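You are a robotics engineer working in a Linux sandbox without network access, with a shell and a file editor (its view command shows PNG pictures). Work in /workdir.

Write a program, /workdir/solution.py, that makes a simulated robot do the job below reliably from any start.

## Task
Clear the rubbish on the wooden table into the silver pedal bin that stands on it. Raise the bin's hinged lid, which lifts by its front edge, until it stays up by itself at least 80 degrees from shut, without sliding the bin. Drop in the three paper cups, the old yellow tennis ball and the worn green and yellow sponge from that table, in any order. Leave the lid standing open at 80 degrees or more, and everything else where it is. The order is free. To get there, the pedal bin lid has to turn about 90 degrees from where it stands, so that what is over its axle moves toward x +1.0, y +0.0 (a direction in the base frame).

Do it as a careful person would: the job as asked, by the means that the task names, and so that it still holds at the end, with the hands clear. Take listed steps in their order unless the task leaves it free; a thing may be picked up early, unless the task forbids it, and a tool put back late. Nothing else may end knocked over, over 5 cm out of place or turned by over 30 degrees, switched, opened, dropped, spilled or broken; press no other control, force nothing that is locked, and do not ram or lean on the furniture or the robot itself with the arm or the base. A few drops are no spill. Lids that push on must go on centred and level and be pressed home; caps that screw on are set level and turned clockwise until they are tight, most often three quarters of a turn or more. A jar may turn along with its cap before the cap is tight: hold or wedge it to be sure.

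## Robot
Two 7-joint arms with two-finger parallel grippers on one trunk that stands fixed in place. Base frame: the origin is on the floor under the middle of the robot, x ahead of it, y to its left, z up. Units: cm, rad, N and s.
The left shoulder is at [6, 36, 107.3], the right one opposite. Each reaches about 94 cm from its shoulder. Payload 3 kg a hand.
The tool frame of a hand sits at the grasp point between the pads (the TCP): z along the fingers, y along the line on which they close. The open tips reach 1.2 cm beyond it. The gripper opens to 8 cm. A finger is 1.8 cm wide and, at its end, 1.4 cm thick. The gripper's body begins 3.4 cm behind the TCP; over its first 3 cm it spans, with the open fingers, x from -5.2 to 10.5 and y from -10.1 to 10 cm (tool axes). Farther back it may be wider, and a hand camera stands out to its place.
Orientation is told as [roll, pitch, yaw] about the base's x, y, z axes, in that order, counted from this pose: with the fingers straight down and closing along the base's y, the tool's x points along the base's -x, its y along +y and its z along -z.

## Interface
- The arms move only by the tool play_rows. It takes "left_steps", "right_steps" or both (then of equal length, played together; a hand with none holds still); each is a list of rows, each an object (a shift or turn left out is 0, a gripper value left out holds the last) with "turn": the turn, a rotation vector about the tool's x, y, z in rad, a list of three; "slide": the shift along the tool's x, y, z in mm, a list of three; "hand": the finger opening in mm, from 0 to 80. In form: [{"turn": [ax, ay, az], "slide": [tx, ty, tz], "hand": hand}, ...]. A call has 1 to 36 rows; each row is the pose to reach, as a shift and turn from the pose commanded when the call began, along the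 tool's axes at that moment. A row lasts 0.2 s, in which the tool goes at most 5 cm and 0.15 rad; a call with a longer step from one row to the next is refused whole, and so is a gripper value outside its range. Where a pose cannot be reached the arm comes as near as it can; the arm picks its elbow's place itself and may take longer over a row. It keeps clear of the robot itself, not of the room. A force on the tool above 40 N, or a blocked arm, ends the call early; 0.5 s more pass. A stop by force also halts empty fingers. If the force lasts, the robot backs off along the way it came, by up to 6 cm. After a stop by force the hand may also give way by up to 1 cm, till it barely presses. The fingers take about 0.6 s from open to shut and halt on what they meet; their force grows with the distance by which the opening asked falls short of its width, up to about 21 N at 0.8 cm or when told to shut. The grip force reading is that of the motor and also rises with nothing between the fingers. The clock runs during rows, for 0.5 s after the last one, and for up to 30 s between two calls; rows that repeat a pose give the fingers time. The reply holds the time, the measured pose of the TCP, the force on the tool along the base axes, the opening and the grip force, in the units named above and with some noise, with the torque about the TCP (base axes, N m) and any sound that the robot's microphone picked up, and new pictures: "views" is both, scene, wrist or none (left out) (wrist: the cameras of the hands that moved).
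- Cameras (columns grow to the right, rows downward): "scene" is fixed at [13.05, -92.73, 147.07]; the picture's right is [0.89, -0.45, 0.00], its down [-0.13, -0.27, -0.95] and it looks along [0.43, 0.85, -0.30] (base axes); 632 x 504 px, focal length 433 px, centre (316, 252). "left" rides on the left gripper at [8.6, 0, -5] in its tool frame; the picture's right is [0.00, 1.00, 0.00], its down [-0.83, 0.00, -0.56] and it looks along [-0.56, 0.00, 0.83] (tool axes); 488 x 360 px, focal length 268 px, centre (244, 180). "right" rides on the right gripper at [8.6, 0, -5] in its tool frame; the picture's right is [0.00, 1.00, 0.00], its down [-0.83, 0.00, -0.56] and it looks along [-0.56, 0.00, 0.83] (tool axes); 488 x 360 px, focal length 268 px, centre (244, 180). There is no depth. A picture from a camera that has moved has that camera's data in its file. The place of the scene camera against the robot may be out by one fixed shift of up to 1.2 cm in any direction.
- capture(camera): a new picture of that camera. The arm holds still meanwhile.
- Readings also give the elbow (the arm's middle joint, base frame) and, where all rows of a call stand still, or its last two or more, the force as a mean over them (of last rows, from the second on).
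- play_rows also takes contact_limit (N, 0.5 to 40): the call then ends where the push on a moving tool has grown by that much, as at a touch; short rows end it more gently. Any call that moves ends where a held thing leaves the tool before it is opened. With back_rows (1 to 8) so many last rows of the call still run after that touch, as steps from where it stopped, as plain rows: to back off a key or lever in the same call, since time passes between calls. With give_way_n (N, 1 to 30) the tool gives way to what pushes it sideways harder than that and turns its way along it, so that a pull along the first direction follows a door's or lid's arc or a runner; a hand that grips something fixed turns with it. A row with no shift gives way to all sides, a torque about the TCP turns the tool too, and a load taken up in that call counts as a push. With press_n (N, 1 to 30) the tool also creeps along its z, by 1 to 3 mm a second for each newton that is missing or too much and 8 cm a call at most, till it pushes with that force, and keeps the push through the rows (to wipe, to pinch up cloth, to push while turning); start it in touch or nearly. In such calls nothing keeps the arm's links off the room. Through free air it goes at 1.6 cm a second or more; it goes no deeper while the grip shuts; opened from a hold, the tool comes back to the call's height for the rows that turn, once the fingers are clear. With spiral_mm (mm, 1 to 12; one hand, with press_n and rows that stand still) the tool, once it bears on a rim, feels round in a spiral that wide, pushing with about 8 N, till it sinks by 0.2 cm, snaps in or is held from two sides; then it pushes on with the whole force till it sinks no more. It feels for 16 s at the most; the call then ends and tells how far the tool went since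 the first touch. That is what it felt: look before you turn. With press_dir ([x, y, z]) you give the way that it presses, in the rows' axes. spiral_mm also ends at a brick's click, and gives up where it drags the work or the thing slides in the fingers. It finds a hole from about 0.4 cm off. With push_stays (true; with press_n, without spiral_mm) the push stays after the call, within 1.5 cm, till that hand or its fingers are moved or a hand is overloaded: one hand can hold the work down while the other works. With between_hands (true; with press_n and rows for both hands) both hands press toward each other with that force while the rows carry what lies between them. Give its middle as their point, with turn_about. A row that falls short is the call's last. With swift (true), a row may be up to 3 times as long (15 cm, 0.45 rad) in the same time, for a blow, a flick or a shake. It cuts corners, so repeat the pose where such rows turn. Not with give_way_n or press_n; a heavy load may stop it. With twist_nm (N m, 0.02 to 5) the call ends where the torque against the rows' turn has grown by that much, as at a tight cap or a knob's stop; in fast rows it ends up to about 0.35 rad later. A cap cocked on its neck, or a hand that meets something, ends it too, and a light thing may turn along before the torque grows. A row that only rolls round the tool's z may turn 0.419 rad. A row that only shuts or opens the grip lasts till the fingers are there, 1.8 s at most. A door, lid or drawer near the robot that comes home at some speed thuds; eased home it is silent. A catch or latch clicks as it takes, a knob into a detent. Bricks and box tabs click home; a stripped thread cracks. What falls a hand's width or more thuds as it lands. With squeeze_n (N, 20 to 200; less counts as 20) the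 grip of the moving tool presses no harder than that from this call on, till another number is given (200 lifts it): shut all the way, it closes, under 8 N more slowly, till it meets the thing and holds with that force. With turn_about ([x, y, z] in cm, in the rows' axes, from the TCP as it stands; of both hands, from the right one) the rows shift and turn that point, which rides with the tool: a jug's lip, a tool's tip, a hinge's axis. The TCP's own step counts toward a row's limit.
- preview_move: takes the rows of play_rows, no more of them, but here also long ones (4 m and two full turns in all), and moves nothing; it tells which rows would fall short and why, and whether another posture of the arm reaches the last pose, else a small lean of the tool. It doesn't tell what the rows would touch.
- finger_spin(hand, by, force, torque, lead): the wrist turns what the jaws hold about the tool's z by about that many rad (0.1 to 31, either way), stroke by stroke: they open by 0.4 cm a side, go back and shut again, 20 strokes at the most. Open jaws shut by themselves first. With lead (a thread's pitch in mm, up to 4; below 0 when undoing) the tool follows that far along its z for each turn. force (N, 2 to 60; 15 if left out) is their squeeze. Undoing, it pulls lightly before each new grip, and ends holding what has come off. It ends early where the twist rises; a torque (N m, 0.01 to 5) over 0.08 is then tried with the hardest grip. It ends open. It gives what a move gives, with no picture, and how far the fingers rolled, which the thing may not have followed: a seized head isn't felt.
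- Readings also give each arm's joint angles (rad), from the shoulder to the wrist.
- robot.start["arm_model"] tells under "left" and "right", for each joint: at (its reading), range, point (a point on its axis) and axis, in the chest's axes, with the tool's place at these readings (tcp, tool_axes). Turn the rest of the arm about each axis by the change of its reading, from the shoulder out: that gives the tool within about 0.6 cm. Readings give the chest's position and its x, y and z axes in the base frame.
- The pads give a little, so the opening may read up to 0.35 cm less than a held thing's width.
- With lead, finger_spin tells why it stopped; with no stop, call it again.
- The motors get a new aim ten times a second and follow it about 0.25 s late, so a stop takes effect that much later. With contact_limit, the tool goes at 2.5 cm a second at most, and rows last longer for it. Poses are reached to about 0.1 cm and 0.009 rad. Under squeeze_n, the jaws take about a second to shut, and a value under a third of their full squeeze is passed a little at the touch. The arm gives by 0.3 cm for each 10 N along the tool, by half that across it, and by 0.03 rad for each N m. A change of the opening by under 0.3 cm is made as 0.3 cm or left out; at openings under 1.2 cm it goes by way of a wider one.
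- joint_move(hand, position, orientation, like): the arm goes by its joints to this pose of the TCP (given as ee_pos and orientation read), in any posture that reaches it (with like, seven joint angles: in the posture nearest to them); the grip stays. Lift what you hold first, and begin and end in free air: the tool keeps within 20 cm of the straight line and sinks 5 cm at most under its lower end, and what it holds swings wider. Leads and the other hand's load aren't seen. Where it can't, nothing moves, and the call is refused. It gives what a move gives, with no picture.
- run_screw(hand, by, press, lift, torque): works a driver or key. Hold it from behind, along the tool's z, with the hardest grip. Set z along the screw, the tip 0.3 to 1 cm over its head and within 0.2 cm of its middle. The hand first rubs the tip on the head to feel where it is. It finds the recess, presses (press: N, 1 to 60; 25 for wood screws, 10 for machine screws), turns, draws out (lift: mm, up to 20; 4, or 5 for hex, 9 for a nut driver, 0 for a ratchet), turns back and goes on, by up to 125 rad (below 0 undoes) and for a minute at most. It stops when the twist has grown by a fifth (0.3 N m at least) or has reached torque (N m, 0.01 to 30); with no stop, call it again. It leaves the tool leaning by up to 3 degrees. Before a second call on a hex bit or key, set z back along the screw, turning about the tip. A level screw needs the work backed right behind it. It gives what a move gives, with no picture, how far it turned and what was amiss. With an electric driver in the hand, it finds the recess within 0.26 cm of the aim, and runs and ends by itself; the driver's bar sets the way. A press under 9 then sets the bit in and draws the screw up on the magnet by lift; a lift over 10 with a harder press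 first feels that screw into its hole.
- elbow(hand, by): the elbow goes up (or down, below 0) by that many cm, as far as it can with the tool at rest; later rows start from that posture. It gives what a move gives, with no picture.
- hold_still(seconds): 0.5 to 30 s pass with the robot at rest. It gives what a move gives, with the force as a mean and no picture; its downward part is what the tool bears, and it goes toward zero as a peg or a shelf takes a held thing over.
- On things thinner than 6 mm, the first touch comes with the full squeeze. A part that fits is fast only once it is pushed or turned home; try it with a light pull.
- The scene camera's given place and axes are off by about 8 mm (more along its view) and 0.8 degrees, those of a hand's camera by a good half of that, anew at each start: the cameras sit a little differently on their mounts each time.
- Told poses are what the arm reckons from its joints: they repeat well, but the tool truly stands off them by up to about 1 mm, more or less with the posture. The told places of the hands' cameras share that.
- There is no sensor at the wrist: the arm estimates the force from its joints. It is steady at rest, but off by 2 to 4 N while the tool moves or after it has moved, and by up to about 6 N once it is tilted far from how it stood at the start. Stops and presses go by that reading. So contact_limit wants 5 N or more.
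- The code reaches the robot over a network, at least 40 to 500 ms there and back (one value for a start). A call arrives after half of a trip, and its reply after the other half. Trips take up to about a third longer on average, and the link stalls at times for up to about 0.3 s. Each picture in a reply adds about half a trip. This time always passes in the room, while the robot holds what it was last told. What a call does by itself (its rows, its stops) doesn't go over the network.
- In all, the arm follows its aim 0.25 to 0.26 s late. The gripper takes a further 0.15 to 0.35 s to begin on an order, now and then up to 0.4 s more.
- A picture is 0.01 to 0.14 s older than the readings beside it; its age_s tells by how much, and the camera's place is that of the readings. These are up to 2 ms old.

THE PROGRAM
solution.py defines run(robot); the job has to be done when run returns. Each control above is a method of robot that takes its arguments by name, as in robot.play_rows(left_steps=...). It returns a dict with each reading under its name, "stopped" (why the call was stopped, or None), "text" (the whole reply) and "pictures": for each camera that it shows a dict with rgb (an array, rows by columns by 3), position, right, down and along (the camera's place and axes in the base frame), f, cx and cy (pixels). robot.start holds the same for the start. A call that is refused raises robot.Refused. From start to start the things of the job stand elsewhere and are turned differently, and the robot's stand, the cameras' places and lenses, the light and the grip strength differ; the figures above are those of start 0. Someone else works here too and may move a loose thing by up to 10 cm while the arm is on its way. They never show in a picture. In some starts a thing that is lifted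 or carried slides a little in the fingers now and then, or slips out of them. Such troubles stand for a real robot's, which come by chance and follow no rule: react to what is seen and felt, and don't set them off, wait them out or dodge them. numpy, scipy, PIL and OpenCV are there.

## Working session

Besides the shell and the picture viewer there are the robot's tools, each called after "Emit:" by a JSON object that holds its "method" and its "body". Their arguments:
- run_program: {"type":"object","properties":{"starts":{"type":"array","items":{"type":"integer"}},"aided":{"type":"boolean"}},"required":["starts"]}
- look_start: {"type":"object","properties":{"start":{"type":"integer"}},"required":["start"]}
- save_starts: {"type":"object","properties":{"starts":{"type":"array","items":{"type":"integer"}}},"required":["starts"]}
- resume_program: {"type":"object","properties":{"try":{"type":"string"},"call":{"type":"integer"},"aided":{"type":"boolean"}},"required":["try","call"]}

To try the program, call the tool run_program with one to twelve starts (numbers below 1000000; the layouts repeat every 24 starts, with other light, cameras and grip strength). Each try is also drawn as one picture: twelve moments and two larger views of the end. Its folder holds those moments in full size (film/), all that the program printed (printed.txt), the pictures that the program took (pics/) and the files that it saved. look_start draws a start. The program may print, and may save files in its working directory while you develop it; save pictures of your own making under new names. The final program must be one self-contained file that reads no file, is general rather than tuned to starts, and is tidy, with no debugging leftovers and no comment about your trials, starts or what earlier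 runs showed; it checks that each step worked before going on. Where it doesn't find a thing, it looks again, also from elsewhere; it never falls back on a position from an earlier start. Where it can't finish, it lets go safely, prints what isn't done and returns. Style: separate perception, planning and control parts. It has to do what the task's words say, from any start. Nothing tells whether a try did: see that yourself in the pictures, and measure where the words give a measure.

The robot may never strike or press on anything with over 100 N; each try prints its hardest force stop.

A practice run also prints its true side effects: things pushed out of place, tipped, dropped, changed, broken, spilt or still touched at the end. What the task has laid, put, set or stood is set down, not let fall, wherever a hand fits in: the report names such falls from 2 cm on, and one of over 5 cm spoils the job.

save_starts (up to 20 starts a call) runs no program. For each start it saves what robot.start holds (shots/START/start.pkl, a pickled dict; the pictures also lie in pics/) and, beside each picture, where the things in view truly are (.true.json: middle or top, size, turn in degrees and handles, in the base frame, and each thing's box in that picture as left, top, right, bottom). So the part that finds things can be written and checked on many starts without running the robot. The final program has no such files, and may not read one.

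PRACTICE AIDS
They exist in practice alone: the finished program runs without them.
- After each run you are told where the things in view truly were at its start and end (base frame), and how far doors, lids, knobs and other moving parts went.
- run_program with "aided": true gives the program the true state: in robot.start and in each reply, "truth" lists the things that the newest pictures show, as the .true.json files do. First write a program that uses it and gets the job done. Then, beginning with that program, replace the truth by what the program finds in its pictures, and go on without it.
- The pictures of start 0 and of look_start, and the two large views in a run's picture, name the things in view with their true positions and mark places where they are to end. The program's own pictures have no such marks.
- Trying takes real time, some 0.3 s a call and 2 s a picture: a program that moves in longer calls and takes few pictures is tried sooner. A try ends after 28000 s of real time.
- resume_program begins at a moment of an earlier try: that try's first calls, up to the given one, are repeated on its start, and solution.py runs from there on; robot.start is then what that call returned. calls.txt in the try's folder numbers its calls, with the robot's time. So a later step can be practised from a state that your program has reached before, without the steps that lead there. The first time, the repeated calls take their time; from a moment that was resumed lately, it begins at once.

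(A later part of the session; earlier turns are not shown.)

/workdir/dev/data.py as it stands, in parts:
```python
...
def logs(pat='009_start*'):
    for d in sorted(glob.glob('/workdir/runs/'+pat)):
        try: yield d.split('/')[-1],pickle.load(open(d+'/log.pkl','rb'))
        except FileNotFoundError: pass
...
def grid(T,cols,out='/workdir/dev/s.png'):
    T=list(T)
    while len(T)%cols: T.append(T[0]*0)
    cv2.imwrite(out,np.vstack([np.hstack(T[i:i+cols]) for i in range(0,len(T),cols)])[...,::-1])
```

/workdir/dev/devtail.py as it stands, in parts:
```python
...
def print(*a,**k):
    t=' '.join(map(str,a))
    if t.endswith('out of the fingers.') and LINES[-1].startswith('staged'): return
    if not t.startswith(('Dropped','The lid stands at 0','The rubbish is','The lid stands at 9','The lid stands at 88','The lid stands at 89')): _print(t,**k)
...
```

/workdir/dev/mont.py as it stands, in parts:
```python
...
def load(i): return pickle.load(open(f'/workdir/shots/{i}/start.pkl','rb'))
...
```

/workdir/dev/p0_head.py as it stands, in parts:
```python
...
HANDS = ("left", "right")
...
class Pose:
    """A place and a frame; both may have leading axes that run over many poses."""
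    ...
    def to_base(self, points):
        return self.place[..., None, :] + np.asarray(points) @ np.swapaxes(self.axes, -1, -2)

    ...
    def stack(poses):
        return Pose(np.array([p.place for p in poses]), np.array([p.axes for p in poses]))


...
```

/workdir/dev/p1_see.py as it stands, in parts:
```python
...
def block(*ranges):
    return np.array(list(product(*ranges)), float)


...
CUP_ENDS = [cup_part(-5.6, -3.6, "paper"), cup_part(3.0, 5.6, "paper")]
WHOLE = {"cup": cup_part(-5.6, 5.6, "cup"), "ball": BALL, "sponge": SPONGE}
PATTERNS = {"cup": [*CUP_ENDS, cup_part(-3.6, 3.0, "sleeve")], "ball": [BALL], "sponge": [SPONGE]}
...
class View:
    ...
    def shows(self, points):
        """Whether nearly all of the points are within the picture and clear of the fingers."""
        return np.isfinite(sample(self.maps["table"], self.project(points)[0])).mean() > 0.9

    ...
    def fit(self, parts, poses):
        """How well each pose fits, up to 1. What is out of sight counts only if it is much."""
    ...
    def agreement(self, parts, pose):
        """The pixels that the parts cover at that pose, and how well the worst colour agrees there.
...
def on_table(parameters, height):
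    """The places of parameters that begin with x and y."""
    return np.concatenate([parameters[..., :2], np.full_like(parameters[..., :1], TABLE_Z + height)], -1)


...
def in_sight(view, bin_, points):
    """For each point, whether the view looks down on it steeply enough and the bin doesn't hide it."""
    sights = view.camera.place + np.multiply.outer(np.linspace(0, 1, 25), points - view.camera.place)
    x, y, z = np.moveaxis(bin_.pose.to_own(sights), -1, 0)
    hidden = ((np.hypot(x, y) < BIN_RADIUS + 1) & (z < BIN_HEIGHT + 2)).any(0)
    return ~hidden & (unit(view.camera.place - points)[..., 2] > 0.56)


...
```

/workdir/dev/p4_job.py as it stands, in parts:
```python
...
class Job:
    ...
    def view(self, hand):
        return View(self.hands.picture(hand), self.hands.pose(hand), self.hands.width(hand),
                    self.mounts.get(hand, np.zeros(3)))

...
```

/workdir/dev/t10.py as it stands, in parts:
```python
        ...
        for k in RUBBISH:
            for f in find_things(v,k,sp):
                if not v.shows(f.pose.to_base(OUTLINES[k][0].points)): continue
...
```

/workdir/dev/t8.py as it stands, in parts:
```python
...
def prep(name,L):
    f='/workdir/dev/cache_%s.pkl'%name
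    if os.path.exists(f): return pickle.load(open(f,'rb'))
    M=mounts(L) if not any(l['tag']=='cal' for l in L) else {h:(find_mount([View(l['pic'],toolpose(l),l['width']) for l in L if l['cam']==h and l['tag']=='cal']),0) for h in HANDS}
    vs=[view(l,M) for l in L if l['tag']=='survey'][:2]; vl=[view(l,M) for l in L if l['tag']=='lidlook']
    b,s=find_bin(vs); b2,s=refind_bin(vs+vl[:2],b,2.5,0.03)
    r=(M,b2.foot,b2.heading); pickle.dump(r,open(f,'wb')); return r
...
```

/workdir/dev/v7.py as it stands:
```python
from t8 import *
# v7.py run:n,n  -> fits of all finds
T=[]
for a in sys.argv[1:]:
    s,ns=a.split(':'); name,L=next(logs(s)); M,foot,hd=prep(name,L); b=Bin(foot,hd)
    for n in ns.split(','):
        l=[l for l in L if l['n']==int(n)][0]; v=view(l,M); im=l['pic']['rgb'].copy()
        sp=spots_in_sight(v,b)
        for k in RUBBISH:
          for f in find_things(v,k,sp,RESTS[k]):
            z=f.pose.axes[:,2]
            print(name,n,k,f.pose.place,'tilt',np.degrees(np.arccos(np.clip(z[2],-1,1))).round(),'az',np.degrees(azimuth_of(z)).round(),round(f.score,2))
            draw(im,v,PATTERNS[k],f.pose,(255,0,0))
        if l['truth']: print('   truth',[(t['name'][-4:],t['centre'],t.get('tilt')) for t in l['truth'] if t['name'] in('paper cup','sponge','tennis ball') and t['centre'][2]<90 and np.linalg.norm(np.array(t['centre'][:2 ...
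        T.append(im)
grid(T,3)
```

Emit:
{"method": "run_program", "body": {"starts": [48,49,54,57,58,59,60,61], "aided": true}}

```text
start 48: the program ran to its end; ended at 588 s after 249 calls; force stops 0; side effects: none; picture: runs/020_start48/film.png
truly, at the start (base frame, cm): pedal bin lid middle [74.9, -10.0, 112.3], turned to -0.0 degrees (shut 0.0, open 94.0); paper cup middle [65.1, -37.1, 81.6], turned -116.0 degrees; pedal bin middle [75.0, -10.0, 93.2], turned -90.0 degrees; paper cup middle [60.1, 23.6, 81.6], turned 112.0 degrees; paper cup middle [79.7, -35.8, 81.6], turned -142.0 degrees; tennis ball middle [78.4, 22.4, 79.3], turned 37.0 degrees; sponge middle [47.1, 26.5, 77.6]
truly, at the end (base frame, cm): pedal bin lid middle [88.9, -10.0, 123.5], turned to 89.8 degrees (shut 0.0, open 94.0); pedal bin middle [75.0, -10.0, 93.2], turned -90.0 degrees
truly, parts that move: pedal bin lid turns from 0 (shut) to 94 (open) degrees: -0 at the start, -0 to 89.8 on the way, 89.8 at the end; pedal turns from 0 (shut) to 6 (open) degrees: -0 at the start, -0 to -0 on the way, -0 at the end; table box left latch turns from 0 (shut) to 150 (open) degrees: 148 at the start, 148 to 148 on the way, 148 at the end; table box carry handle turns from 0 (shut) to 92 (open) degrees: -0 at the start, -0 to -0 on the way, -0 at the end

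start 49: the program ran to its end; ended at 652 s after 250 calls; force stops 0; side effects: none; picture: runs/020_start49/film.png
truly, at the start (base frame, cm): pedal bin lid middle [64.9, 10.0, 112.3], turned to -0.0 degrees (shut 0.0, open 94.0); paper cup middle [70.5, -18.7, 81.6], turned 103.0 degrees; pedal bin middle [65.0, 10.0, 93.2], turned -90.0 degrees; paper cup middle [72.9, 37.2, 81.6], turned 85.0 degrees; paper cup middle [83.8, -1.3, 81.6], turned 83.0 degrees; tennis ball middle [84.6, 35.8, 79.3], turned 122.0 degrees; sponge middle [36.2, 23.2, 77.6]
truly, at the end (base frame, cm): pedal bin lid middle [78.6, 10.0, 123.5], turned to 88.7 degrees (shut 0.0, open 94.0); pedal bin middle [65.0, 10.0, 93.2], turned -90.0 degrees
truly, parts that move: pedal bin lid turns from 0 (shut) to 94 (open) degrees: -0 at the start, -0 to 88.7 on the way, 88.7 at the end; pedal turns from 0 (shut) to 6 (open) degrees: -0 at the start, -0 to -0 on the way, -0 at the end; table box left latch turns from 0 (shut) to 150 (open) degrees: 148 at the start, 148 to 148 on the way, 148 at the end; table box carry handle turns from 0 (shut) to 92 (open) degrees: -0 at the start, -0 to -0 on the way, -0 at the end
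   cup [ 47.6 -14.6] up0.1 s0.80/0.77 d0.3 left c1.9 n164 tilt0 o8.0

start 54: the program ran to its end; ended at 661 s after 244 calls; force stops 0; side effects: none; picture: runs/020_start54/film.png
truly, at the start (base frame, cm): pedal bin lid middle [69.9, 10.0, 112.3], turned to -0.0 degrees (shut 0.0, open 94.0); paper cup middle [61.2, -10.7, 81.6], turned 87.0 degrees; pedal bin middle [70.0, 10.0, 93.2], turned -90.0 degrees; paper cup middle [55.6, 40.3, 81.6], turned -175.0 degrees; paper cup middle [83.8, -9.9, 81.6], turned 150.0 degrees; tennis ball middle [84.0, 29.1, 79.3], turned 72.0 degrees; sponge middle [38.9, 24.5, 77.6]
truly, at the end (base frame, cm): pedal bin lid middle [83.9, 10.0, 123.5], turned to 89.8 degrees (shut 0.0, open 94.0); pedal bin middle [70.0, 10.0, 93.2], turned -90.0 degrees
truly, parts that move: pedal bin lid turns from 0 (shut) to 94 (open) degrees: -0 at the start, -0 to 89.8 on the way, 89.8 at the end; pedal turns from 0 (shut) to 6 (open) degrees: -0 at the start, -0 to -0 on the way, -0 at the end; table box left latch turns from 0 (shut) to 150 (open) degrees: 148 at the start, 148 to 148 on the way, 148 at the end; table box carry handle turns from 0 (shut) to 92 (open) degrees: -0 at the start, -0 to -0 on the way, -0 at the end

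start 57: the program ran to its end; ended at 679 s after 248 calls; force stops 0; side effects: none; picture: runs/020_start57/film.png
truly, at the start (base frame, cm): pedal bin lid middle [69.9, 5.0, 112.3], turned to -0.0 degrees (shut 0.0, open 94.0); paper cup middle [56.9, -24.0, 81.6], turned -20.0 degrees; pedal bin middle [70.0, 5.0, 93.2], turned -90.0 degrees; paper cup middle [57.9, 40.6, 81.6], turned 59.0 degrees; paper cup middle [84.6, -22.2, 81.6], turned 19.0 degrees; tennis ball middle [78.0, 38.7, 79.3], turned 71.0 degrees; sponge middle [38.3, 27.8, 77.6]
truly, at the end (base frame, cm): pedal bin lid middle [83.8, 5.0, 123.5], turned to 89.4 degrees (shut 0.0, open 94.0); pedal bin middle [70.0, 5.0, 93.2], turned -90.0 degrees
truly, parts that move: pedal bin lid turns from 0 (shut) to 94 (open) degrees: -0 at the start, -0 to 89.4 on the way, 89.4 at the end; pedal turns from 0 (shut) to 6 (open) degrees: -0 at the start, -0 to -0 on the way, -0 at the end; table box left latch turns from 0 (shut) to 150 (open) degrees: 148 at the start, 148 to 148 on the way, 148 at the end; table box carry handle turns from 0 (shut) to 92 (open) degrees: -0 at the start, -0 to -0 on the way, -0 at the end
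   cup [44.5 10.4] up-1.0 s0.81/0.87 d0.5 left c0.8 n131 tilt0 o8.0
   cup [44.4 10.5] up-1.0 s0.71/0.81 d0.4 right c0.9 n229 tilt0 o8.0

start 58: the program ran to its end; ended at 746 s after 306 calls; force stops 0; side effects: none; picture: runs/020_start58/film.png
truly, at the start (base frame, cm): pedal bin lid middle [59.9, -5.0, 112.3], turned to -0.0 degrees (shut 0.0, open 94.0); paper cup middle [46.2, -29.5, 81.6], turned -91.0 degrees; pedal bin middle [60.0, -5.0, 93.2], turned -90.0 degrees; paper cup middle [60.3, 26.6, 81.6], turned -148.0 degrees; paper cup middle [85.4, -34.0, 81.6], turned 159.0 degrees; tennis ball middle [81.1, 14.8, 79.3], turned -125.0 degrees; sponge middle [29.1, 2.4, 77.6]
truly, at the end (base frame, cm): pedal bin lid middle [73.7, -5.0, 123.5], turned to 89.0 degrees (shut 0.0, open 94.0); pedal bin middle [60.0, -5.0, 93.2], turned -90.0 degrees; paper cup middle [62.8, -1.7, 86.5], turned 134.0 degrees
truly, parts that move: pedal bin lid turns from 0 (shut) to 94 (open) degrees: -0 at the start, -0 to 89 on the way, 89 at the end; pedal turns from 0 (shut) to 6 (open) degrees: -0 at the start, -0 to -0 on the way, -0 at the end; table box left latch turns from 0 (shut) to 150 (open) degrees: 148 at the start, 148 to 148 on the way, 148 at the end; table box carry handle turns from 0 (shut) to 92 (open) degrees: -0 at the start, -0 to -0 on the way, -0 at the end
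   cup [ 56.3 -33.3] up0.1 s0.76/0.78 d0.4 right c3.2 n109 tilt0 o8.0
   [110 play_rows] stopped in row 2 (right hand): the held thing left the tool; the commanded pose is now the  ['cup [ 56.3 -33.3] up0.1 s0.76/0.78 d0.4 right c3.2 n109 tilt0 o8.0']
   [112 play_rows] stopped in row 3 (right hand): the held thing left the tool; the commanded pose is now the  ['cup [ 56.3 -33.3] up0.1 s0.76/0.78 d0.4 right c3.2 n109 tilt0 o8.0']
Setback: the cup is not where it was seen before.
   cup [ 54.6 -23.2] up0.1 s0.78/0.77 d0.6 right c5.7 n167 tilt49 o4.5

start 59: the program ran to its end; ended at 809 s after 281 calls; force stops 0; side effects: none; picture: runs/020_start59/film.png
truly, at the start (base frame, cm): pedal bin lid middle [59.9, -5.0, 112.3], turned to -0.0 degrees (shut 0.0, open 94.0); paper cup middle [51.7, -25.2, 81.6], turned -25.0 degrees; pedal bin middle [60.0, -5.0, 93.2], turned -90.0 degrees; paper cup middle [52.2, 15.3, 81.6], turned -12.0 degrees; paper cup middle [67.0, -28.6, 81.6], turned -29.0 degrees; tennis ball middle [46.3, 31.6, 79.3], turned 18.0 degrees; sponge middle [28.9, -0.1, 77.6]
truly, at the end (base frame, cm): pedal bin lid middle [73.7, -5.0, 123.5], turned to 89.1 degrees (shut 0.0, open 94.0); pedal bin middle [60.0, -5.0, 93.2], turned -90.0 degrees
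truly, parts that move: pedal bin lid turns from 0 (shut) to 94 (open) degrees: -0 at the start, -0 to 89.1 on the way, 89.1 at the end; pedal turns from 0 (shut) to 6 (open) degrees: -0 at the start, -0 to 0.8 on the way, -0 at the end; table box left latch turns from 0 (shut) to 150 (open) degrees: 148 at the start, 148 to 148 on the way, 148 at the end; table box carry handle turns from 0 (shut) to 92 (open) degrees: -0 at the start, -0 to -0 on the way, -0 at the end
   lean sponge [37.6 -4.5 79.8] 0.51 0.91
   sponge [37.6 -4.6] up0.9 s0.91/0.93 d0.1 left c0.7 n76 tilt0 o8.0
   cup [ 29.2 -10. ] up-1.0 s0.69/0.81 d0.3 left c0.5 n197 tilt0 o8.0

start 60: the program ran to its end; ended at 738 s after 274 calls; force stops 0; side effects: none; picture: runs/020_start60/film.png
truly, at the start (base frame, cm): pedal bin lid middle [64.9, 0.0, 112.3], turned to -0.0 degrees (shut 0.0, open 94.0); paper cup middle [60.2, -24.1, 81.6], turned 180.0 degrees; pedal bin middle [65.0, 0.0, 93.2], turned -90.0 degrees; paper cup middle [50.5, 38.5, 81.6], turned -77.0 degrees; paper cup middle [72.4, -22.8, 81.6], turned -25.0 degrees; tennis ball middle [68.6, 20.1, 79.3], turned 131.0 degrees; sponge middle [28.4, 34.1, 77.6]
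truly, at the end (base frame, cm): pedal bin lid middle [78.8, 0.0, 123.5], turned to 89.5 degrees (shut 0.0, open 94.0); pedal bin middle [65.0, 0.0, 93.2], turned -90.0 degrees; paper cup middle [69.6, 0.9, 90.4], turned -93.0 degrees
truly, parts that move: pedal bin lid turns from 0 (shut) to 94 (open) degrees: -0 at the start, -0 to 89.5 on the way, 89.5 at the end; pedal turns from 0 (shut) to 6 (open) degrees: -0 at the start, -0 to -0 on the way, -0 at the end; table box left latch turns from 0 (shut) to 150 (open) degrees: 148 at the start, 148 to 148 on the way, 148 at the end; table box carry handle turns from 0 (shut) to 92 (open) degrees: -0 at the start, -0 to -0 on the way, -0 at the end
   sponge [28.4 34. ] up1.0 s0.95/1.00 d0.7 left c6.2 n43 tilt40 o8.0
Setback: the cup is not where it was seen before.

start 61: the program ran to its end; ended at 709 s after 287 calls; force stops 0; side effects: none; picture: runs/020_start61/film.png
truly, at the start (base frame, cm): pedal bin lid middle [74.9, 5.0, 112.3], turned to -0.0 degrees (shut 0.0, open 94.0); paper cup middle [61.5, -26.2, 81.6], turned -25.0 degrees; pedal bin middle [75.0, 5.0, 93.2], turned -90.0 degrees; paper cup middle [87.4, 28.7, 81.6], turned 47.0 degrees; paper cup middle [76.0, -21.3, 81.6], turned -118.0 degrees; tennis ball middle [61.4, 41.0, 79.3], turned 49.0 degrees; sponge middle [53.8, 11.8, 77.6]
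truly, at the end (base frame, cm): pedal bin lid middle [88.9, 5.0, 123.5], turned to 90.0 degrees (shut 0.0, open 94.0); pedal bin middle [75.0, 5.0, 93.2], turned -90.0 degrees
truly, parts that move: pedal bin lid turns from 0 (shut) to 94 (open) degrees: -0 at the start, -0 to 90 on the way, 90 at the end; pedal turns from 0 (shut) to 6 (open) degrees: -0 at the start, -0 to -0 on the way, -0 at the end; table box left latch turns from 0 (shut) to 150 (open) degrees: 148 at the start, 148 to 148 on the way, 148 at the end; table box right latch turns from 0 (shut) to 150 (open) degrees: 148 at the start, 148 to 148 on the way, 148 at the end; table box carry handle turns from 0 (shut) to 92 (open) degrees: -0 at the start, -0 to -0 on the way, -0 at the end
   sponge [53.9 11.9] up1.0 s0.91/1.00 d1.0 left c8.9 n43 tilt40 o8.0
Setback: the cup is not where it was seen before.
   sponge [53.4 11.4] up1.0 s0.91/0.99 d0.6 left c16.0 n267 tilt50 o8.0
```

```bash
cd /workdir/runs; cat 020_start58/lines.txt; sed -n 106,116p 020_start58/rd.txt | cut -d' ' -f1-4,10-; cat 020_start60/lines.txt; cat 020_start61/lines.txt
```

```text
bin [60. -5.] [60.  -4.9] 0.1 left
sponge [29.   2.2] up1.0 s0.88/0.96 d0.3 right c0.8 n42 tilt10 o8.0
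staged slip at [ 29.   2. 119.] n45
cup [ 46.2 -29.6] up1.0 s0.81/0.61 d0.3 left c0.6 n74 tilt11 o4.5
staged slip at [ 40.  -7. 125.] n78
cup [ 56.3 -33.3] up0.1 s0.76/0.78 d0.4 right c3.2 n109 tilt0 o8.0
staged slip at [ 57. -31.  86.] n112
cup [ 54.6 -23.2] up0.1 s0.78/0.77 d0.6 right c5.7 n167 tilt49 o4.5
cup [60.3 26.4] up1.0 s0.77/0.89 d0.4 left c0.9 n187 tilt5 o4.5
ball [81. 15.] up1.0 s0.55/0.81 d0.4 left c1.0 n209 tilt20 o8.0
staged slip at [ 68.  20. 115.] n212
ball [67.9 19.4] up1.0 s0.61/0.89 d0.5 left c0.7 n242 tilt0 o8.0
cup [ 85.4 -34. ] up1.0 s0.70/0.49 d0.1 right c1.8 n264 tilt21 o4.5
sponge [27.6  0.8] up1.0 s0.86/0.99 d0.1 left c1.1 n286 tilt20 o8.0
106 capture t257.9  35.9 142.2] w7.99 f0.1 R [ 56.3 -31.5  93.3] w7.99 f0.1 
107 play_rows t262.1  35.9 142.2] w7.99 f0.1 R [ 56.5 -31.2  86.8] w7.99 f0.1 
108 capture t262.1  35.9 142.2] w7.99 f0.1 R [ 56.5 -31.2  86.8] w7.99 f0.1 
109 play_rows t266.5  35.9 142.2] w7.99 f0.0 R [ 56.6 -31.2  80.2] w7.99 f0.1 
110 play_rows t268.8 62.08 35.9 142.2] w7.99 f0.0 R [ 56.6 -31.2  80.2] w6.20 f24.2 
111 play_rows t270.3 62.08 35.9 142.2] w7.99 f0.0 R [ 56.6 -31.2  80.3] w6.34 f6.8 
112 play_rows t271.3  36.  142.2] w7.99 f0.0 R [ 56.5 -31.3  85.6] w6.40 f10.4 
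113 play_rows t272.4 80.0 36.  142.2] w7.99 f0.2 R [ 56.5 -31.3  85.6] w7.99 f0.0 
114 play_rows t274.2 0.0 36.  142.2] w7.99 f0.1 R [ 56.5 -31.3  85.6] w0.00 f20.0 
115 play_rows t275.2  36.  142.2] w7.99 f0.2 R [ 56.5 -31.3  85.6] w0.00 f20.2 
116 play_rows t278.6  36.  142.2] w7.99 f0.1 R [ 56.2 -31.6 124.5] w0.00 f20.4 
bin [64.5  0.6] [65.1 -0.1] -0.2 left
sponge [28.4 34. ] up1.0 s0.95/1.00 d0.7 left c6.2 n43 tilt40 o8.0
staged slip at [ 53.  14. 123.] n47
sponge [40.4  2.7] up1.0 s0.87/0.98 d0.8 left c1.2 n76 tilt10 o8.0
cup [ 60.1 -24.2] up1.0 s0.59/0.70 d0.7 right c0.5 n122 tilt5 o4.5
staged slip at [ 56. -24. 115.] n125
cup [ 57.3 -25.1] up1.0 s0.60/0.62 d0.5 left c0.7 n156 tilt11 o4.5
ball [68.7 20. ] up1.0 s0.66/0.92 d1.2 left c1.7 n178 tilt20 o8.0
staged slip at [ 59.  15. 121.] n182
ball [58.7 14.1] up1.0 s0.76/0.85 d0.9 left c4.4 n212 tilt31 o8.0
cup [ 72.5 -22.8] up1.0 s0.74/0.78 d0.9 right c1.5 n233 tilt21 o4.5
cup [50.6 38.7] up1.0 s0.63/0.80 d0.6 right c1.5 n254 tilt30 o4.5
bin [75.5  4.3] [75.3  4.5] -3.2 left
sponge [53.9 11.9] up1.0 s0.91/1.00 d1.0 left c8.9 n43 tilt40 o8.0
staged slip at [52. 10. 88.] n45
ball [61.4 41.1] up1.0 s0.69/0.82 d0.5 left c2.9 n74 tilt22 o8.0
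staged slip at [61. 41. 90.] n76
cup [ 56.6 -18.7] up1.0 s0.52/0.80 d0.5 left c0.9 n132 tilt5 o4.5
staged slip at [ 54. -15.  97.] n134
cup [ 55.1 -16.1] up1.0 s0.50/0.77 d0.5 left c0.9 n165 tilt5 o4.5
cup [ 76.1 -21.3] up1.0 s0.45/0.87 d0.9 right c1.3 n186 tilt11 o4.5
cup [87.6 28.7] up1.0 s0.68/0.78 d1.3 left c1.6 n207 tilt11 o4.5
ball [61.2 41.4] up1.0 s0.60/0.80 d0.6 left c3.2 n229 tilt22 o8.0
sponge [53.4 11.4] up1.0 s0.91/0.99 d0.6 left c16.0 n267 tilt50 o8.0
```

```bash
cd /workdir/dev; sed -i 's/for f in find_things(v,k,sp):/for f in find_things(v,k,sp,RESTS[k]):/; s/sp=spots_in_sight(v,b)/sp=spots_in_sight(v,b)/' v7.py; cat >> t8.py <<'P'
def spots_in_sight(v,b):
    spots = block(np.arange(5, 105, 1.5), np.arange(-100, 100, 1.5), [0])
    spots = spots[np.hypot(spots[:, 0], np.abs(spots[:, 1]) - 30) < 104]
    return spots[in_sight(v, b, on_table(spots, 3.0))]
P
python3 - <<'P'
import pickle
for s in (58,60,61):
    L=pickle.load(open('/workdir/runs/020_start%d/log.pkl'%s,'rb'))
    prev=None
    for i,l in enumerate(L):
        if l['tag']=='look' and L[i-1]['tag']!='look' and L[i+1]['tag']!='look' or (l['tag']=='look' and L[i-1]['tag']=='look' and L[i+1]['n']-l['n']<6): print(s,l['n'],l['cam'])
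    print([(l['n'],l['tag'][0]) for l in L if l['tag']=='look'])
P
```

```text
58 141 right
[(39, 'l'), (41, 'l'), (71, 'l'), (73, 'l'), (106, 'l'), (108, 'l'), (139, 'l'), (141, 'l'), (164, 'l'), (166, 'l'), (184, 'l'), (186, 'l'), (206, 'l'), (208, 'l'), (239, 'l'), (241, 'l'), (261, 'l'), (263, 'l'), (283, 'l'), (285, 'l')]
60 95 left
[(40, 'l'), (42, 'l'), (73, 'l'), (75, 'l'), (95, 'l'), (119, 'l'), (121, 'l'), (153, 'l'), (155, 'l'), (175, 'l'), (177, 'l'), (209, 'l'), (211, 'l'), (230, 'l'), (232, 'l'), (251, 'l'), (253, 'l')]
61 105 left
[(40, 'l'), (42, 'l'), (71, 'l'), (73, 'l'), (103, 'l'), (105, 'l'), (129, 'l'), (131, 'l'), (162, 'l'), (164, 'l'), (183, 'l'), (185, 'l'), (204, 'l'), (206, 'l'), (226, 'l'), (228, 'l'), (264, 'l'), (266, 'l')]
```

```bash
cd /workdir/dev; python3 v7.py 020_start58:108,139,141 020_start60:95 020_start61:103,105
```

```text
020_start58 108 cup [ 56.3  -33.26  79.72] tilt 83.0 az -96.0 0.78
   truth [(' cup', [56.3, -33.1, 79.7], 82), (' cup', [60.3, 26.6, 81.6], 0), (' cup', [85.4, -34.0, 81.6], 0), ('ball', [81.1, 14.8, 79.3], 0), ('onge', [27.5, 0.7, 77.6], None)]
020_start58 139 cup [ 59.66 -33.17  79.72] tilt 83.0 az -85.0 0.82
   truth [(' cup', [59.7, -33.2, 79.6], 83), (' cup', [60.3, 26.6, 81.6], 0), (' cup', [85.4, -34.0, 81.6], 0), ('ball', [81.1, 14.8, 79.3], 0), ('onge', [27.5, 0.7, 77.6], None)]
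020_start58 141 cup [ 54.9  -24.49  79.72] tilt 83.0 az 68.0 0.36
   truth [(' cup', [54.7, -23.2, 79.6], 83), (' cup', [60.3, 26.6, 81.6], 0), (' cup', [85.4, -34.0, 81.6], 0), ('ball', [81.1, 14.8, 79.3], 0), ('onge', [27.5, 0.7, 77.6], None)]
   truth [(' cup', [60.2, -24.1, 81.6], 0), (' cup', [50.5, 38.5, 81.6], 0), (' cup', [72.4, -22.8, 81.6], 0), ('ball', [68.6, 20.1, 79.3], 0)]
020_start61 103 cup [ 61.7  -26.42  81.6 ] tilt 0.0 az 0.0 0.54
   truth [(' cup', [61.5, -26.2, 81.6], 0), (' cup', [87.4, 28.7, 81.6], 0), (' cup', [76.0, -21.3, 81.6], 0), ('ball', [61.1, 41.4, 79.3], 13), ('onge', [53.3, 11.4, 77.6], None)]
020_start61 105 cup [ 56.19 -20.14  81.6 ] tilt 180.0 az -90.0 0.33
   truth [(' cup', [56.4, -18.5, 81.6], 0), (' cup', [87.4, 28.7, 81.6], 0), (' cup', [76.0, -21.3, 81.6], 0), ('ball', [61.1, 41.4, 79.3], 13), ('onge', [53.3, 11.4, 77.6], None)]
```

View /workdir/dev/s.png

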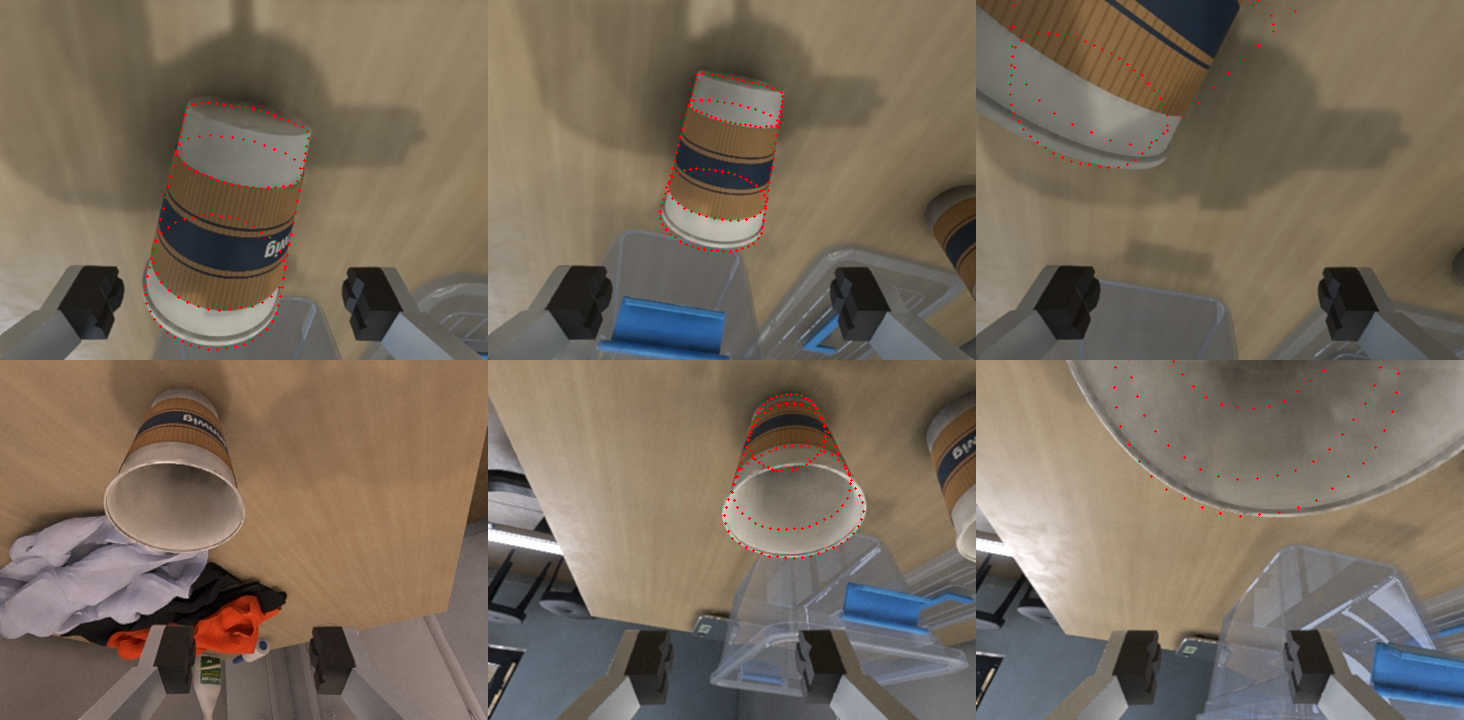

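```bash
cd /workdir/dev; cat > v9.py <<'P'
from t8 import *
T=[]
for a in sys.argv[1:]:
    s,ns=a.split(':'); name,L=next(logs(s)); M,foot,hd=prep(name,L)
    for n in ns.split(','):
        l=[l for l in L if l['n']==int(n)][0]; v=view(l,M); m=v.maps; rgb=l['pic']['rgb']
        ev=np.nan_to_num(np.stack([np.maximum(m['sleeve'],m['felt']),np.maximum(m['foam'],m['felt']),m['paper']],-1))*255+np.nan_to_num(m['table'])[...,None]*50
        T+=[rgb,np.clip(ev,0,255).astype(np.uint8)]
        for t in l['truth'] or []:
            if t['name']=='paper cup' and t['tilt']==0:
                p=Pose(np.array(t['centre']),np.eye(3))
                if v.shows(p.to_base(WHOLE['cup'].points)): print(n,t['centre'],[float(v.fit([q],p).round(2)) for q in [WHOLE['cup']]+CUP_ENDS],round(v.agreement(PATTERNS['cup'],p)[1],2))
        r,g,b=np.moveaxis(np.log(cv2.GaussianBlur(np.float32(rgb),(0,0),.7)+6),-1,0); F=np.stack([r-g,b-g,(r+g+b)/3],-1)
        wood=np.array([0.13,-0.24,4.8])
        for _ in range(3):
            al=np.abs(F-wood)[...,:2].max(-1)<.08
            if al.sum()>2000: wood=np.median(F[al],0)
            print('   ',n,wood,al.sum())
grid(T,4)
P
python3 v9.py 020_start60:95,251; python3 - <<'P'
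import pickle
L=pickle.load(open('/workdir/runs/020_start60/log.pkl','rb'))
for l in L:
    if l['n'] in (89,90,91,95): print(l['n'],l['cam'],l['pos'],[t['centre'] for t in l['truth'] if t['name']=='paper cup'])
P
```

```text
95 [50.5, 38.5, 81.6] [-0.24, 0.16, 0.16] 0.44
    95 [ 0.13 -0.24  4.8 ] 1612
    95 [ 0.13 -0.24  4.8 ] 1612
    95 [ 0.13 -0.24  4.8 ] 1612
251 [50.5, 38.5, 81.6] [0.83, 0.01, 0.82] 0.95
    251 [ 0.13 -0.24  4.61] 80877
    251 [ 0.13 -0.24  4.61] 80941
    251 [ 0.13 -0.24  4.61] 80941
89 left [31.03, 36.01, 142.31] [[60.2, -24.1, 81.6], [50.5, 38.5, 81.6], [72.4, -22.8, 81.6]]
90 right [30.97, -36.02, 142.31] [[60.2, -24.1, 81.6], [50.5, 38.5, 81.6], [72.4, -22.8, 81.6]]
95 left [45.35, 37.23, 97.41] [[60.2, -24.1, 81.6], [50.5, 38.5, 81.6], [72.4, -22.8, 81.6]]
```

View /workdir/dev/s.png

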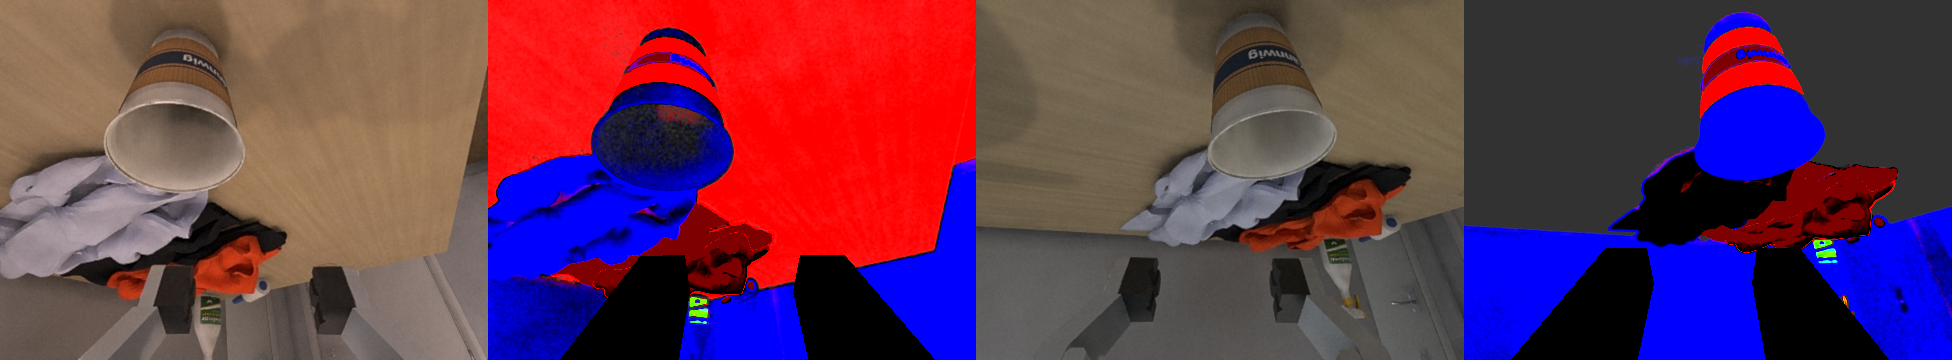

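```bash
cd /workdir/dev; cat > t15.py <<'P'
from t8 import *
def feats(rgb):
    r,g,b=np.moveaxis(np.log(cv2.GaussianBlur(np.float32(rgb),(0,0),.7)+6),-1,0); return np.stack([r-g,b-g,(r+g+b)/3],-1)
def old(F):
    wood=np.array([0.13,-0.24,4.8])
    for _ in range(3):
        al=np.abs(F-wood)[...,:2].max(-1)<.08
        if al.sum()>2000: wood=np.median(F[al],0)
    return wood
def new(F,l):
    p=l['pic']; cam=Pose(np.array(p['position']),np.stack([p['right'],p['down'],p['along']],-1))
    rows,cols=np.indices(F.shape[:2]); rays=np.stack([(cols-p['cx'])/p['f'],(rows-p['cy'])/p['f'],np.ones(rows.shape)],-1)@cam.axes.T
    S=F[rays[...,2]<-.7]
    H,ex,ey=np.histogram2d(S[:,0],S[:,1],bins=(np.arange(-.15,.5,.01),np.arange(-.55,-.05,.01)))
    i,j=np.unravel_index(ndimage.gaussian_filter(H,2).argmax(),H.shape)
    al=np.abs(F[...,:2]-[ex[i],ey[j]]).max(-1)<.08
    return np.median(F[al],0)
for name,L in logs('0[012][0-9]_start*'):
    if not isinstance(L[0],dict) or 'tag' not in L[0]: continue
    out=name
    for c in HANDS:
        S=[l for l in L if l['cam']==c]
        if not S: continue
        FF=[feats(l['pic']['rgb']) for l in S]
        O=np.array([old(F) for F in FF]); N=np.array([new(F,l) for F,l in zip(FF,S)]); m=np.median(N,0)
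        out+='  %s old dev %.2f new dev %.2f'%(m,np.abs(O-m)[:,:2].max(),np.abs(N-m)[:,:2].max())
    print(out,flush=True)
P
python3 t15.py
```

```text
007_start0  [ 0.19 -0.29  4.84] old dev 0.16 new dev 0.17  [nan nan nan] old dev nan new dev nan
007_start1  [ 0.18 -0.28  4.67] old dev 0.15 new dev 0.17  [ 0.17 -0.22  4.54] old dev 0.12 new dev 0.19
009_start10  [ 0.16 -0.26  4.82] old dev 0.12 new dev 0.21  [ 0.12 -0.25  4.86] old dev 0.04 new dev 0.21
009_start2  [ 0.15 -0.27  4.62] old dev 0.13 new dev 0.19  [ 0.15 -0.23  4.63] old dev 0.13 new dev 0.19
009_start3  [ 0.13 -0.27  5.01] old dev 0.12 new dev 0.17  [ 0.16 -0.26  4.93] old dev 0.10 new dev 0.17
009_start4  [ 0.08 -0.21  4.66] old dev 0.10 new dev 0.18  [ 0.09 -0.22  4.86] old dev 0.02 new dev 0.02
009_start5  [ 0.11 -0.23  4.79] old dev 0.02 new dev 0.20  [ 0.14 -0.23  4.74] old dev 0.13 new dev 0.19
009_start7  [ 0.13 -0.25  4.74] old dev 0.16 new dev 0.19  [ 0.06 -0.21  4.65] old dev 0.07 new dev 0.18
009_start8  [ 0.12 -0.26  4.86] old dev 0.16 new dev 0.21  [ 0.12 -0.27  4.76] old dev 0.12 new dev 0.21
009_start9  [ 0.09 -0.21  4.66] old dev 0.11 new dev 0.17  [ 0.11 -0.24  4.72] old dev 0.05 new dev 0.21
010_start0  [ 0.19 -0.29  4.86] old dev 0.01 new dev 0.01  [ 0.14 -0.26  4.78] old dev 0.01 new dev 0.01
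011_start1  [ 0.18 -0.29  4.69] old dev 0.02 new dev 0.02  [ 0.18 -0.23  4.68] old dev 0.05 new dev 0.17
011_start12  [ 0.16 -0.26  4.68] old dev 0.02 new dev 0.02  [ 0.1  -0.23  4.57] old dev 0.02 new dev 0.02
011_start13  [ 0.07 -0.24  4.85] old dev 0.03 new dev 0.03  [ 0.14 -0.26  4.73] old dev 0.14 new dev 0.14
011_start14  [ 0.1  -0.24  4.97] old dev 0.01 new dev 0.01  [ 0.11 -0.23  4.9 ] old dev 0.02 new dev 0.02
011_start15  [ 0.17 -0.28  4.86] old dev 0.03 new dev 0.03  [ 0.13 -0.24  4.8 ] old dev 0.02 new dev 0.02
011_start18  [ 0.12 -0.26  4.77] old dev 0.01 new dev 0.01  [ 0.16 -0.26  4.71] old dev 0.15 new dev 0.16
015_start1  [ 0.18 -0.29  4.68] old dev 0.01 new dev 0.01  [ 0.18 -0.23  4.64] old dev 0.02 new dev 0.02
015_start11  [ 0.16 -0.28  4.73] old dev 0.02 new dev 0.02  [ 0.18 -0.29  4.74] old dev 0.02 new dev 0.02
015_start16  [ 0.13 -0.2   4.93] old dev 0.01 new dev 0.01  [ 0.16 -0.24  4.85] old dev 0.02 new dev 0.02
015_start17  [ 0.08 -0.16  4.76] old dev 0.02 new dev 0.02  [ 0.09 -0.16  4.75] old dev 0.01 new dev 0.01
015_start18  [ 0.12 -0.26  4.71] old dev 0.01 new dev 0.01  [ 0.16 -0.26  4.74] old dev 0.02 new dev 0.02
015_start19  [ 0.05 -0.2   4.8 ] old dev 0.00 new dev 0.00  [ 0.12 -0.24  4.67] old dev 0.02 new dev 0.02
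015_start37  [ 0.16 -0.25  4.62] old dev 0.03 new dev 0.03  [ 0.14 -0.21  4.63] old dev 0.02 new dev 0.02
015_start6  [ 0.05 -0.19  4.66] old dev 0.03 new dev 0.03  [ 0.09 -0.18  4.82] old dev 0.02 new dev 0.02
016_start26  [ 0.13 -0.24  4.81] old dev 0.02 new dev 0.02  [ 0.13 -0.24  4.76] old dev 0.02 new dev 0.02
016_start27  [ 0.08 -0.22  4.66] old dev 0.02 new dev 0.02  [ 0.1  -0.21  4.61] old dev 0.01 new dev 0.01
016_start28  [ 0.12 -0.2   4.96] old dev 0.03 new dev 0.03  [ 0.12 -0.2   5.03] old dev 0.01 new dev 0.01
016_start29  [ 0.15 -0.27  4.87] old dev 0.02 new dev 0.02  [ 0.14 -0.27  4.83] old dev 0.02 new dev 0.02
016_start31  [ 0.13 -0.23  4.89] old dev 0.03 new dev 0.03  [ 0.07 -0.19  4.79] old dev 0.02 new dev 0.02
016_start32  [ 0.17 -0.24  4.76] old dev 0.03 new dev 0.03  [ 0.1  -0.17  4.66] old dev 0.04 new dev 0.05
017_start31  [ 0.12 -0.23  4.96] old dev 0.01 new dev 0.01  [ 0.07 -0.19  4.86] old dev 0.02 new dev 0.02
018_start26  [ 0.13 -0.24  4.81] old dev 0.01 new dev 0.01  [ 0.12 -0.24  4.81] old dev 0.02 new dev 0.02
019_start27  [ 0.08 -0.22  4.72] old dev 0.01 new dev 0.01  [ 0.1  -0.21  4.65] old dev 0.01 new dev 0.01
020_start48  [ 0.14 -0.23  4.78] old dev 0.01 new dev 0.01  [ 0.14 -0.22  4.82] old dev 0.02 new dev 0.02
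020_start49  [ 0.11 -0.25  4.53] old dev 0.02 new dev 0.02  [ 0.11 -0.23  4.59] old dev 0.02 new dev 0.02
020_start54  [ 0.13 -0.25  4.76] old dev 0.01 new dev 0.01  [ 0.14 -0.24  4.9 ] old dev 0.01 new dev 0.01
020_start57  [ 0.08 -0.2   4.9 ] old dev 0.02 new dev 0.02  [ 0.09 -0.21  4.67] old dev 0.01 new dev 0.01
020_start58  [ 0.09 -0.22  4.87] old dev 0.01 new dev 0.01  [ 0.11 -0.23  4.86] old dev 0.01 new dev 0.01
020_start59  [ 0.07 -0.23  4.91] old dev 0.02 new dev 0.02  [ 0.1  -0.24  4.94] old dev 0.02 new dev 0.02
020_start60  [ 0.24 -0.28  4.77] old dev 0.17 new dev 0.03  [ 0.13 -0.23  4.6 ] old dev 0.02 new dev 0.02
020_start61  [ 0.15 -0.25  4.82] old dev 0.04 new dev 0.16  [ 0.16 -0.26  4.61] old dev 0.01 new dev 0.01
numpy/_core/fromnumeric.py:3860: RuntimeWarning: Mean of empty slice.
  return _methods._mean(a, axis=axis, dtype=dtype,
numpy/_core/_methods.py:136: RuntimeWarning: invalid value encountered in divide
  ret = um.true_divide(
```

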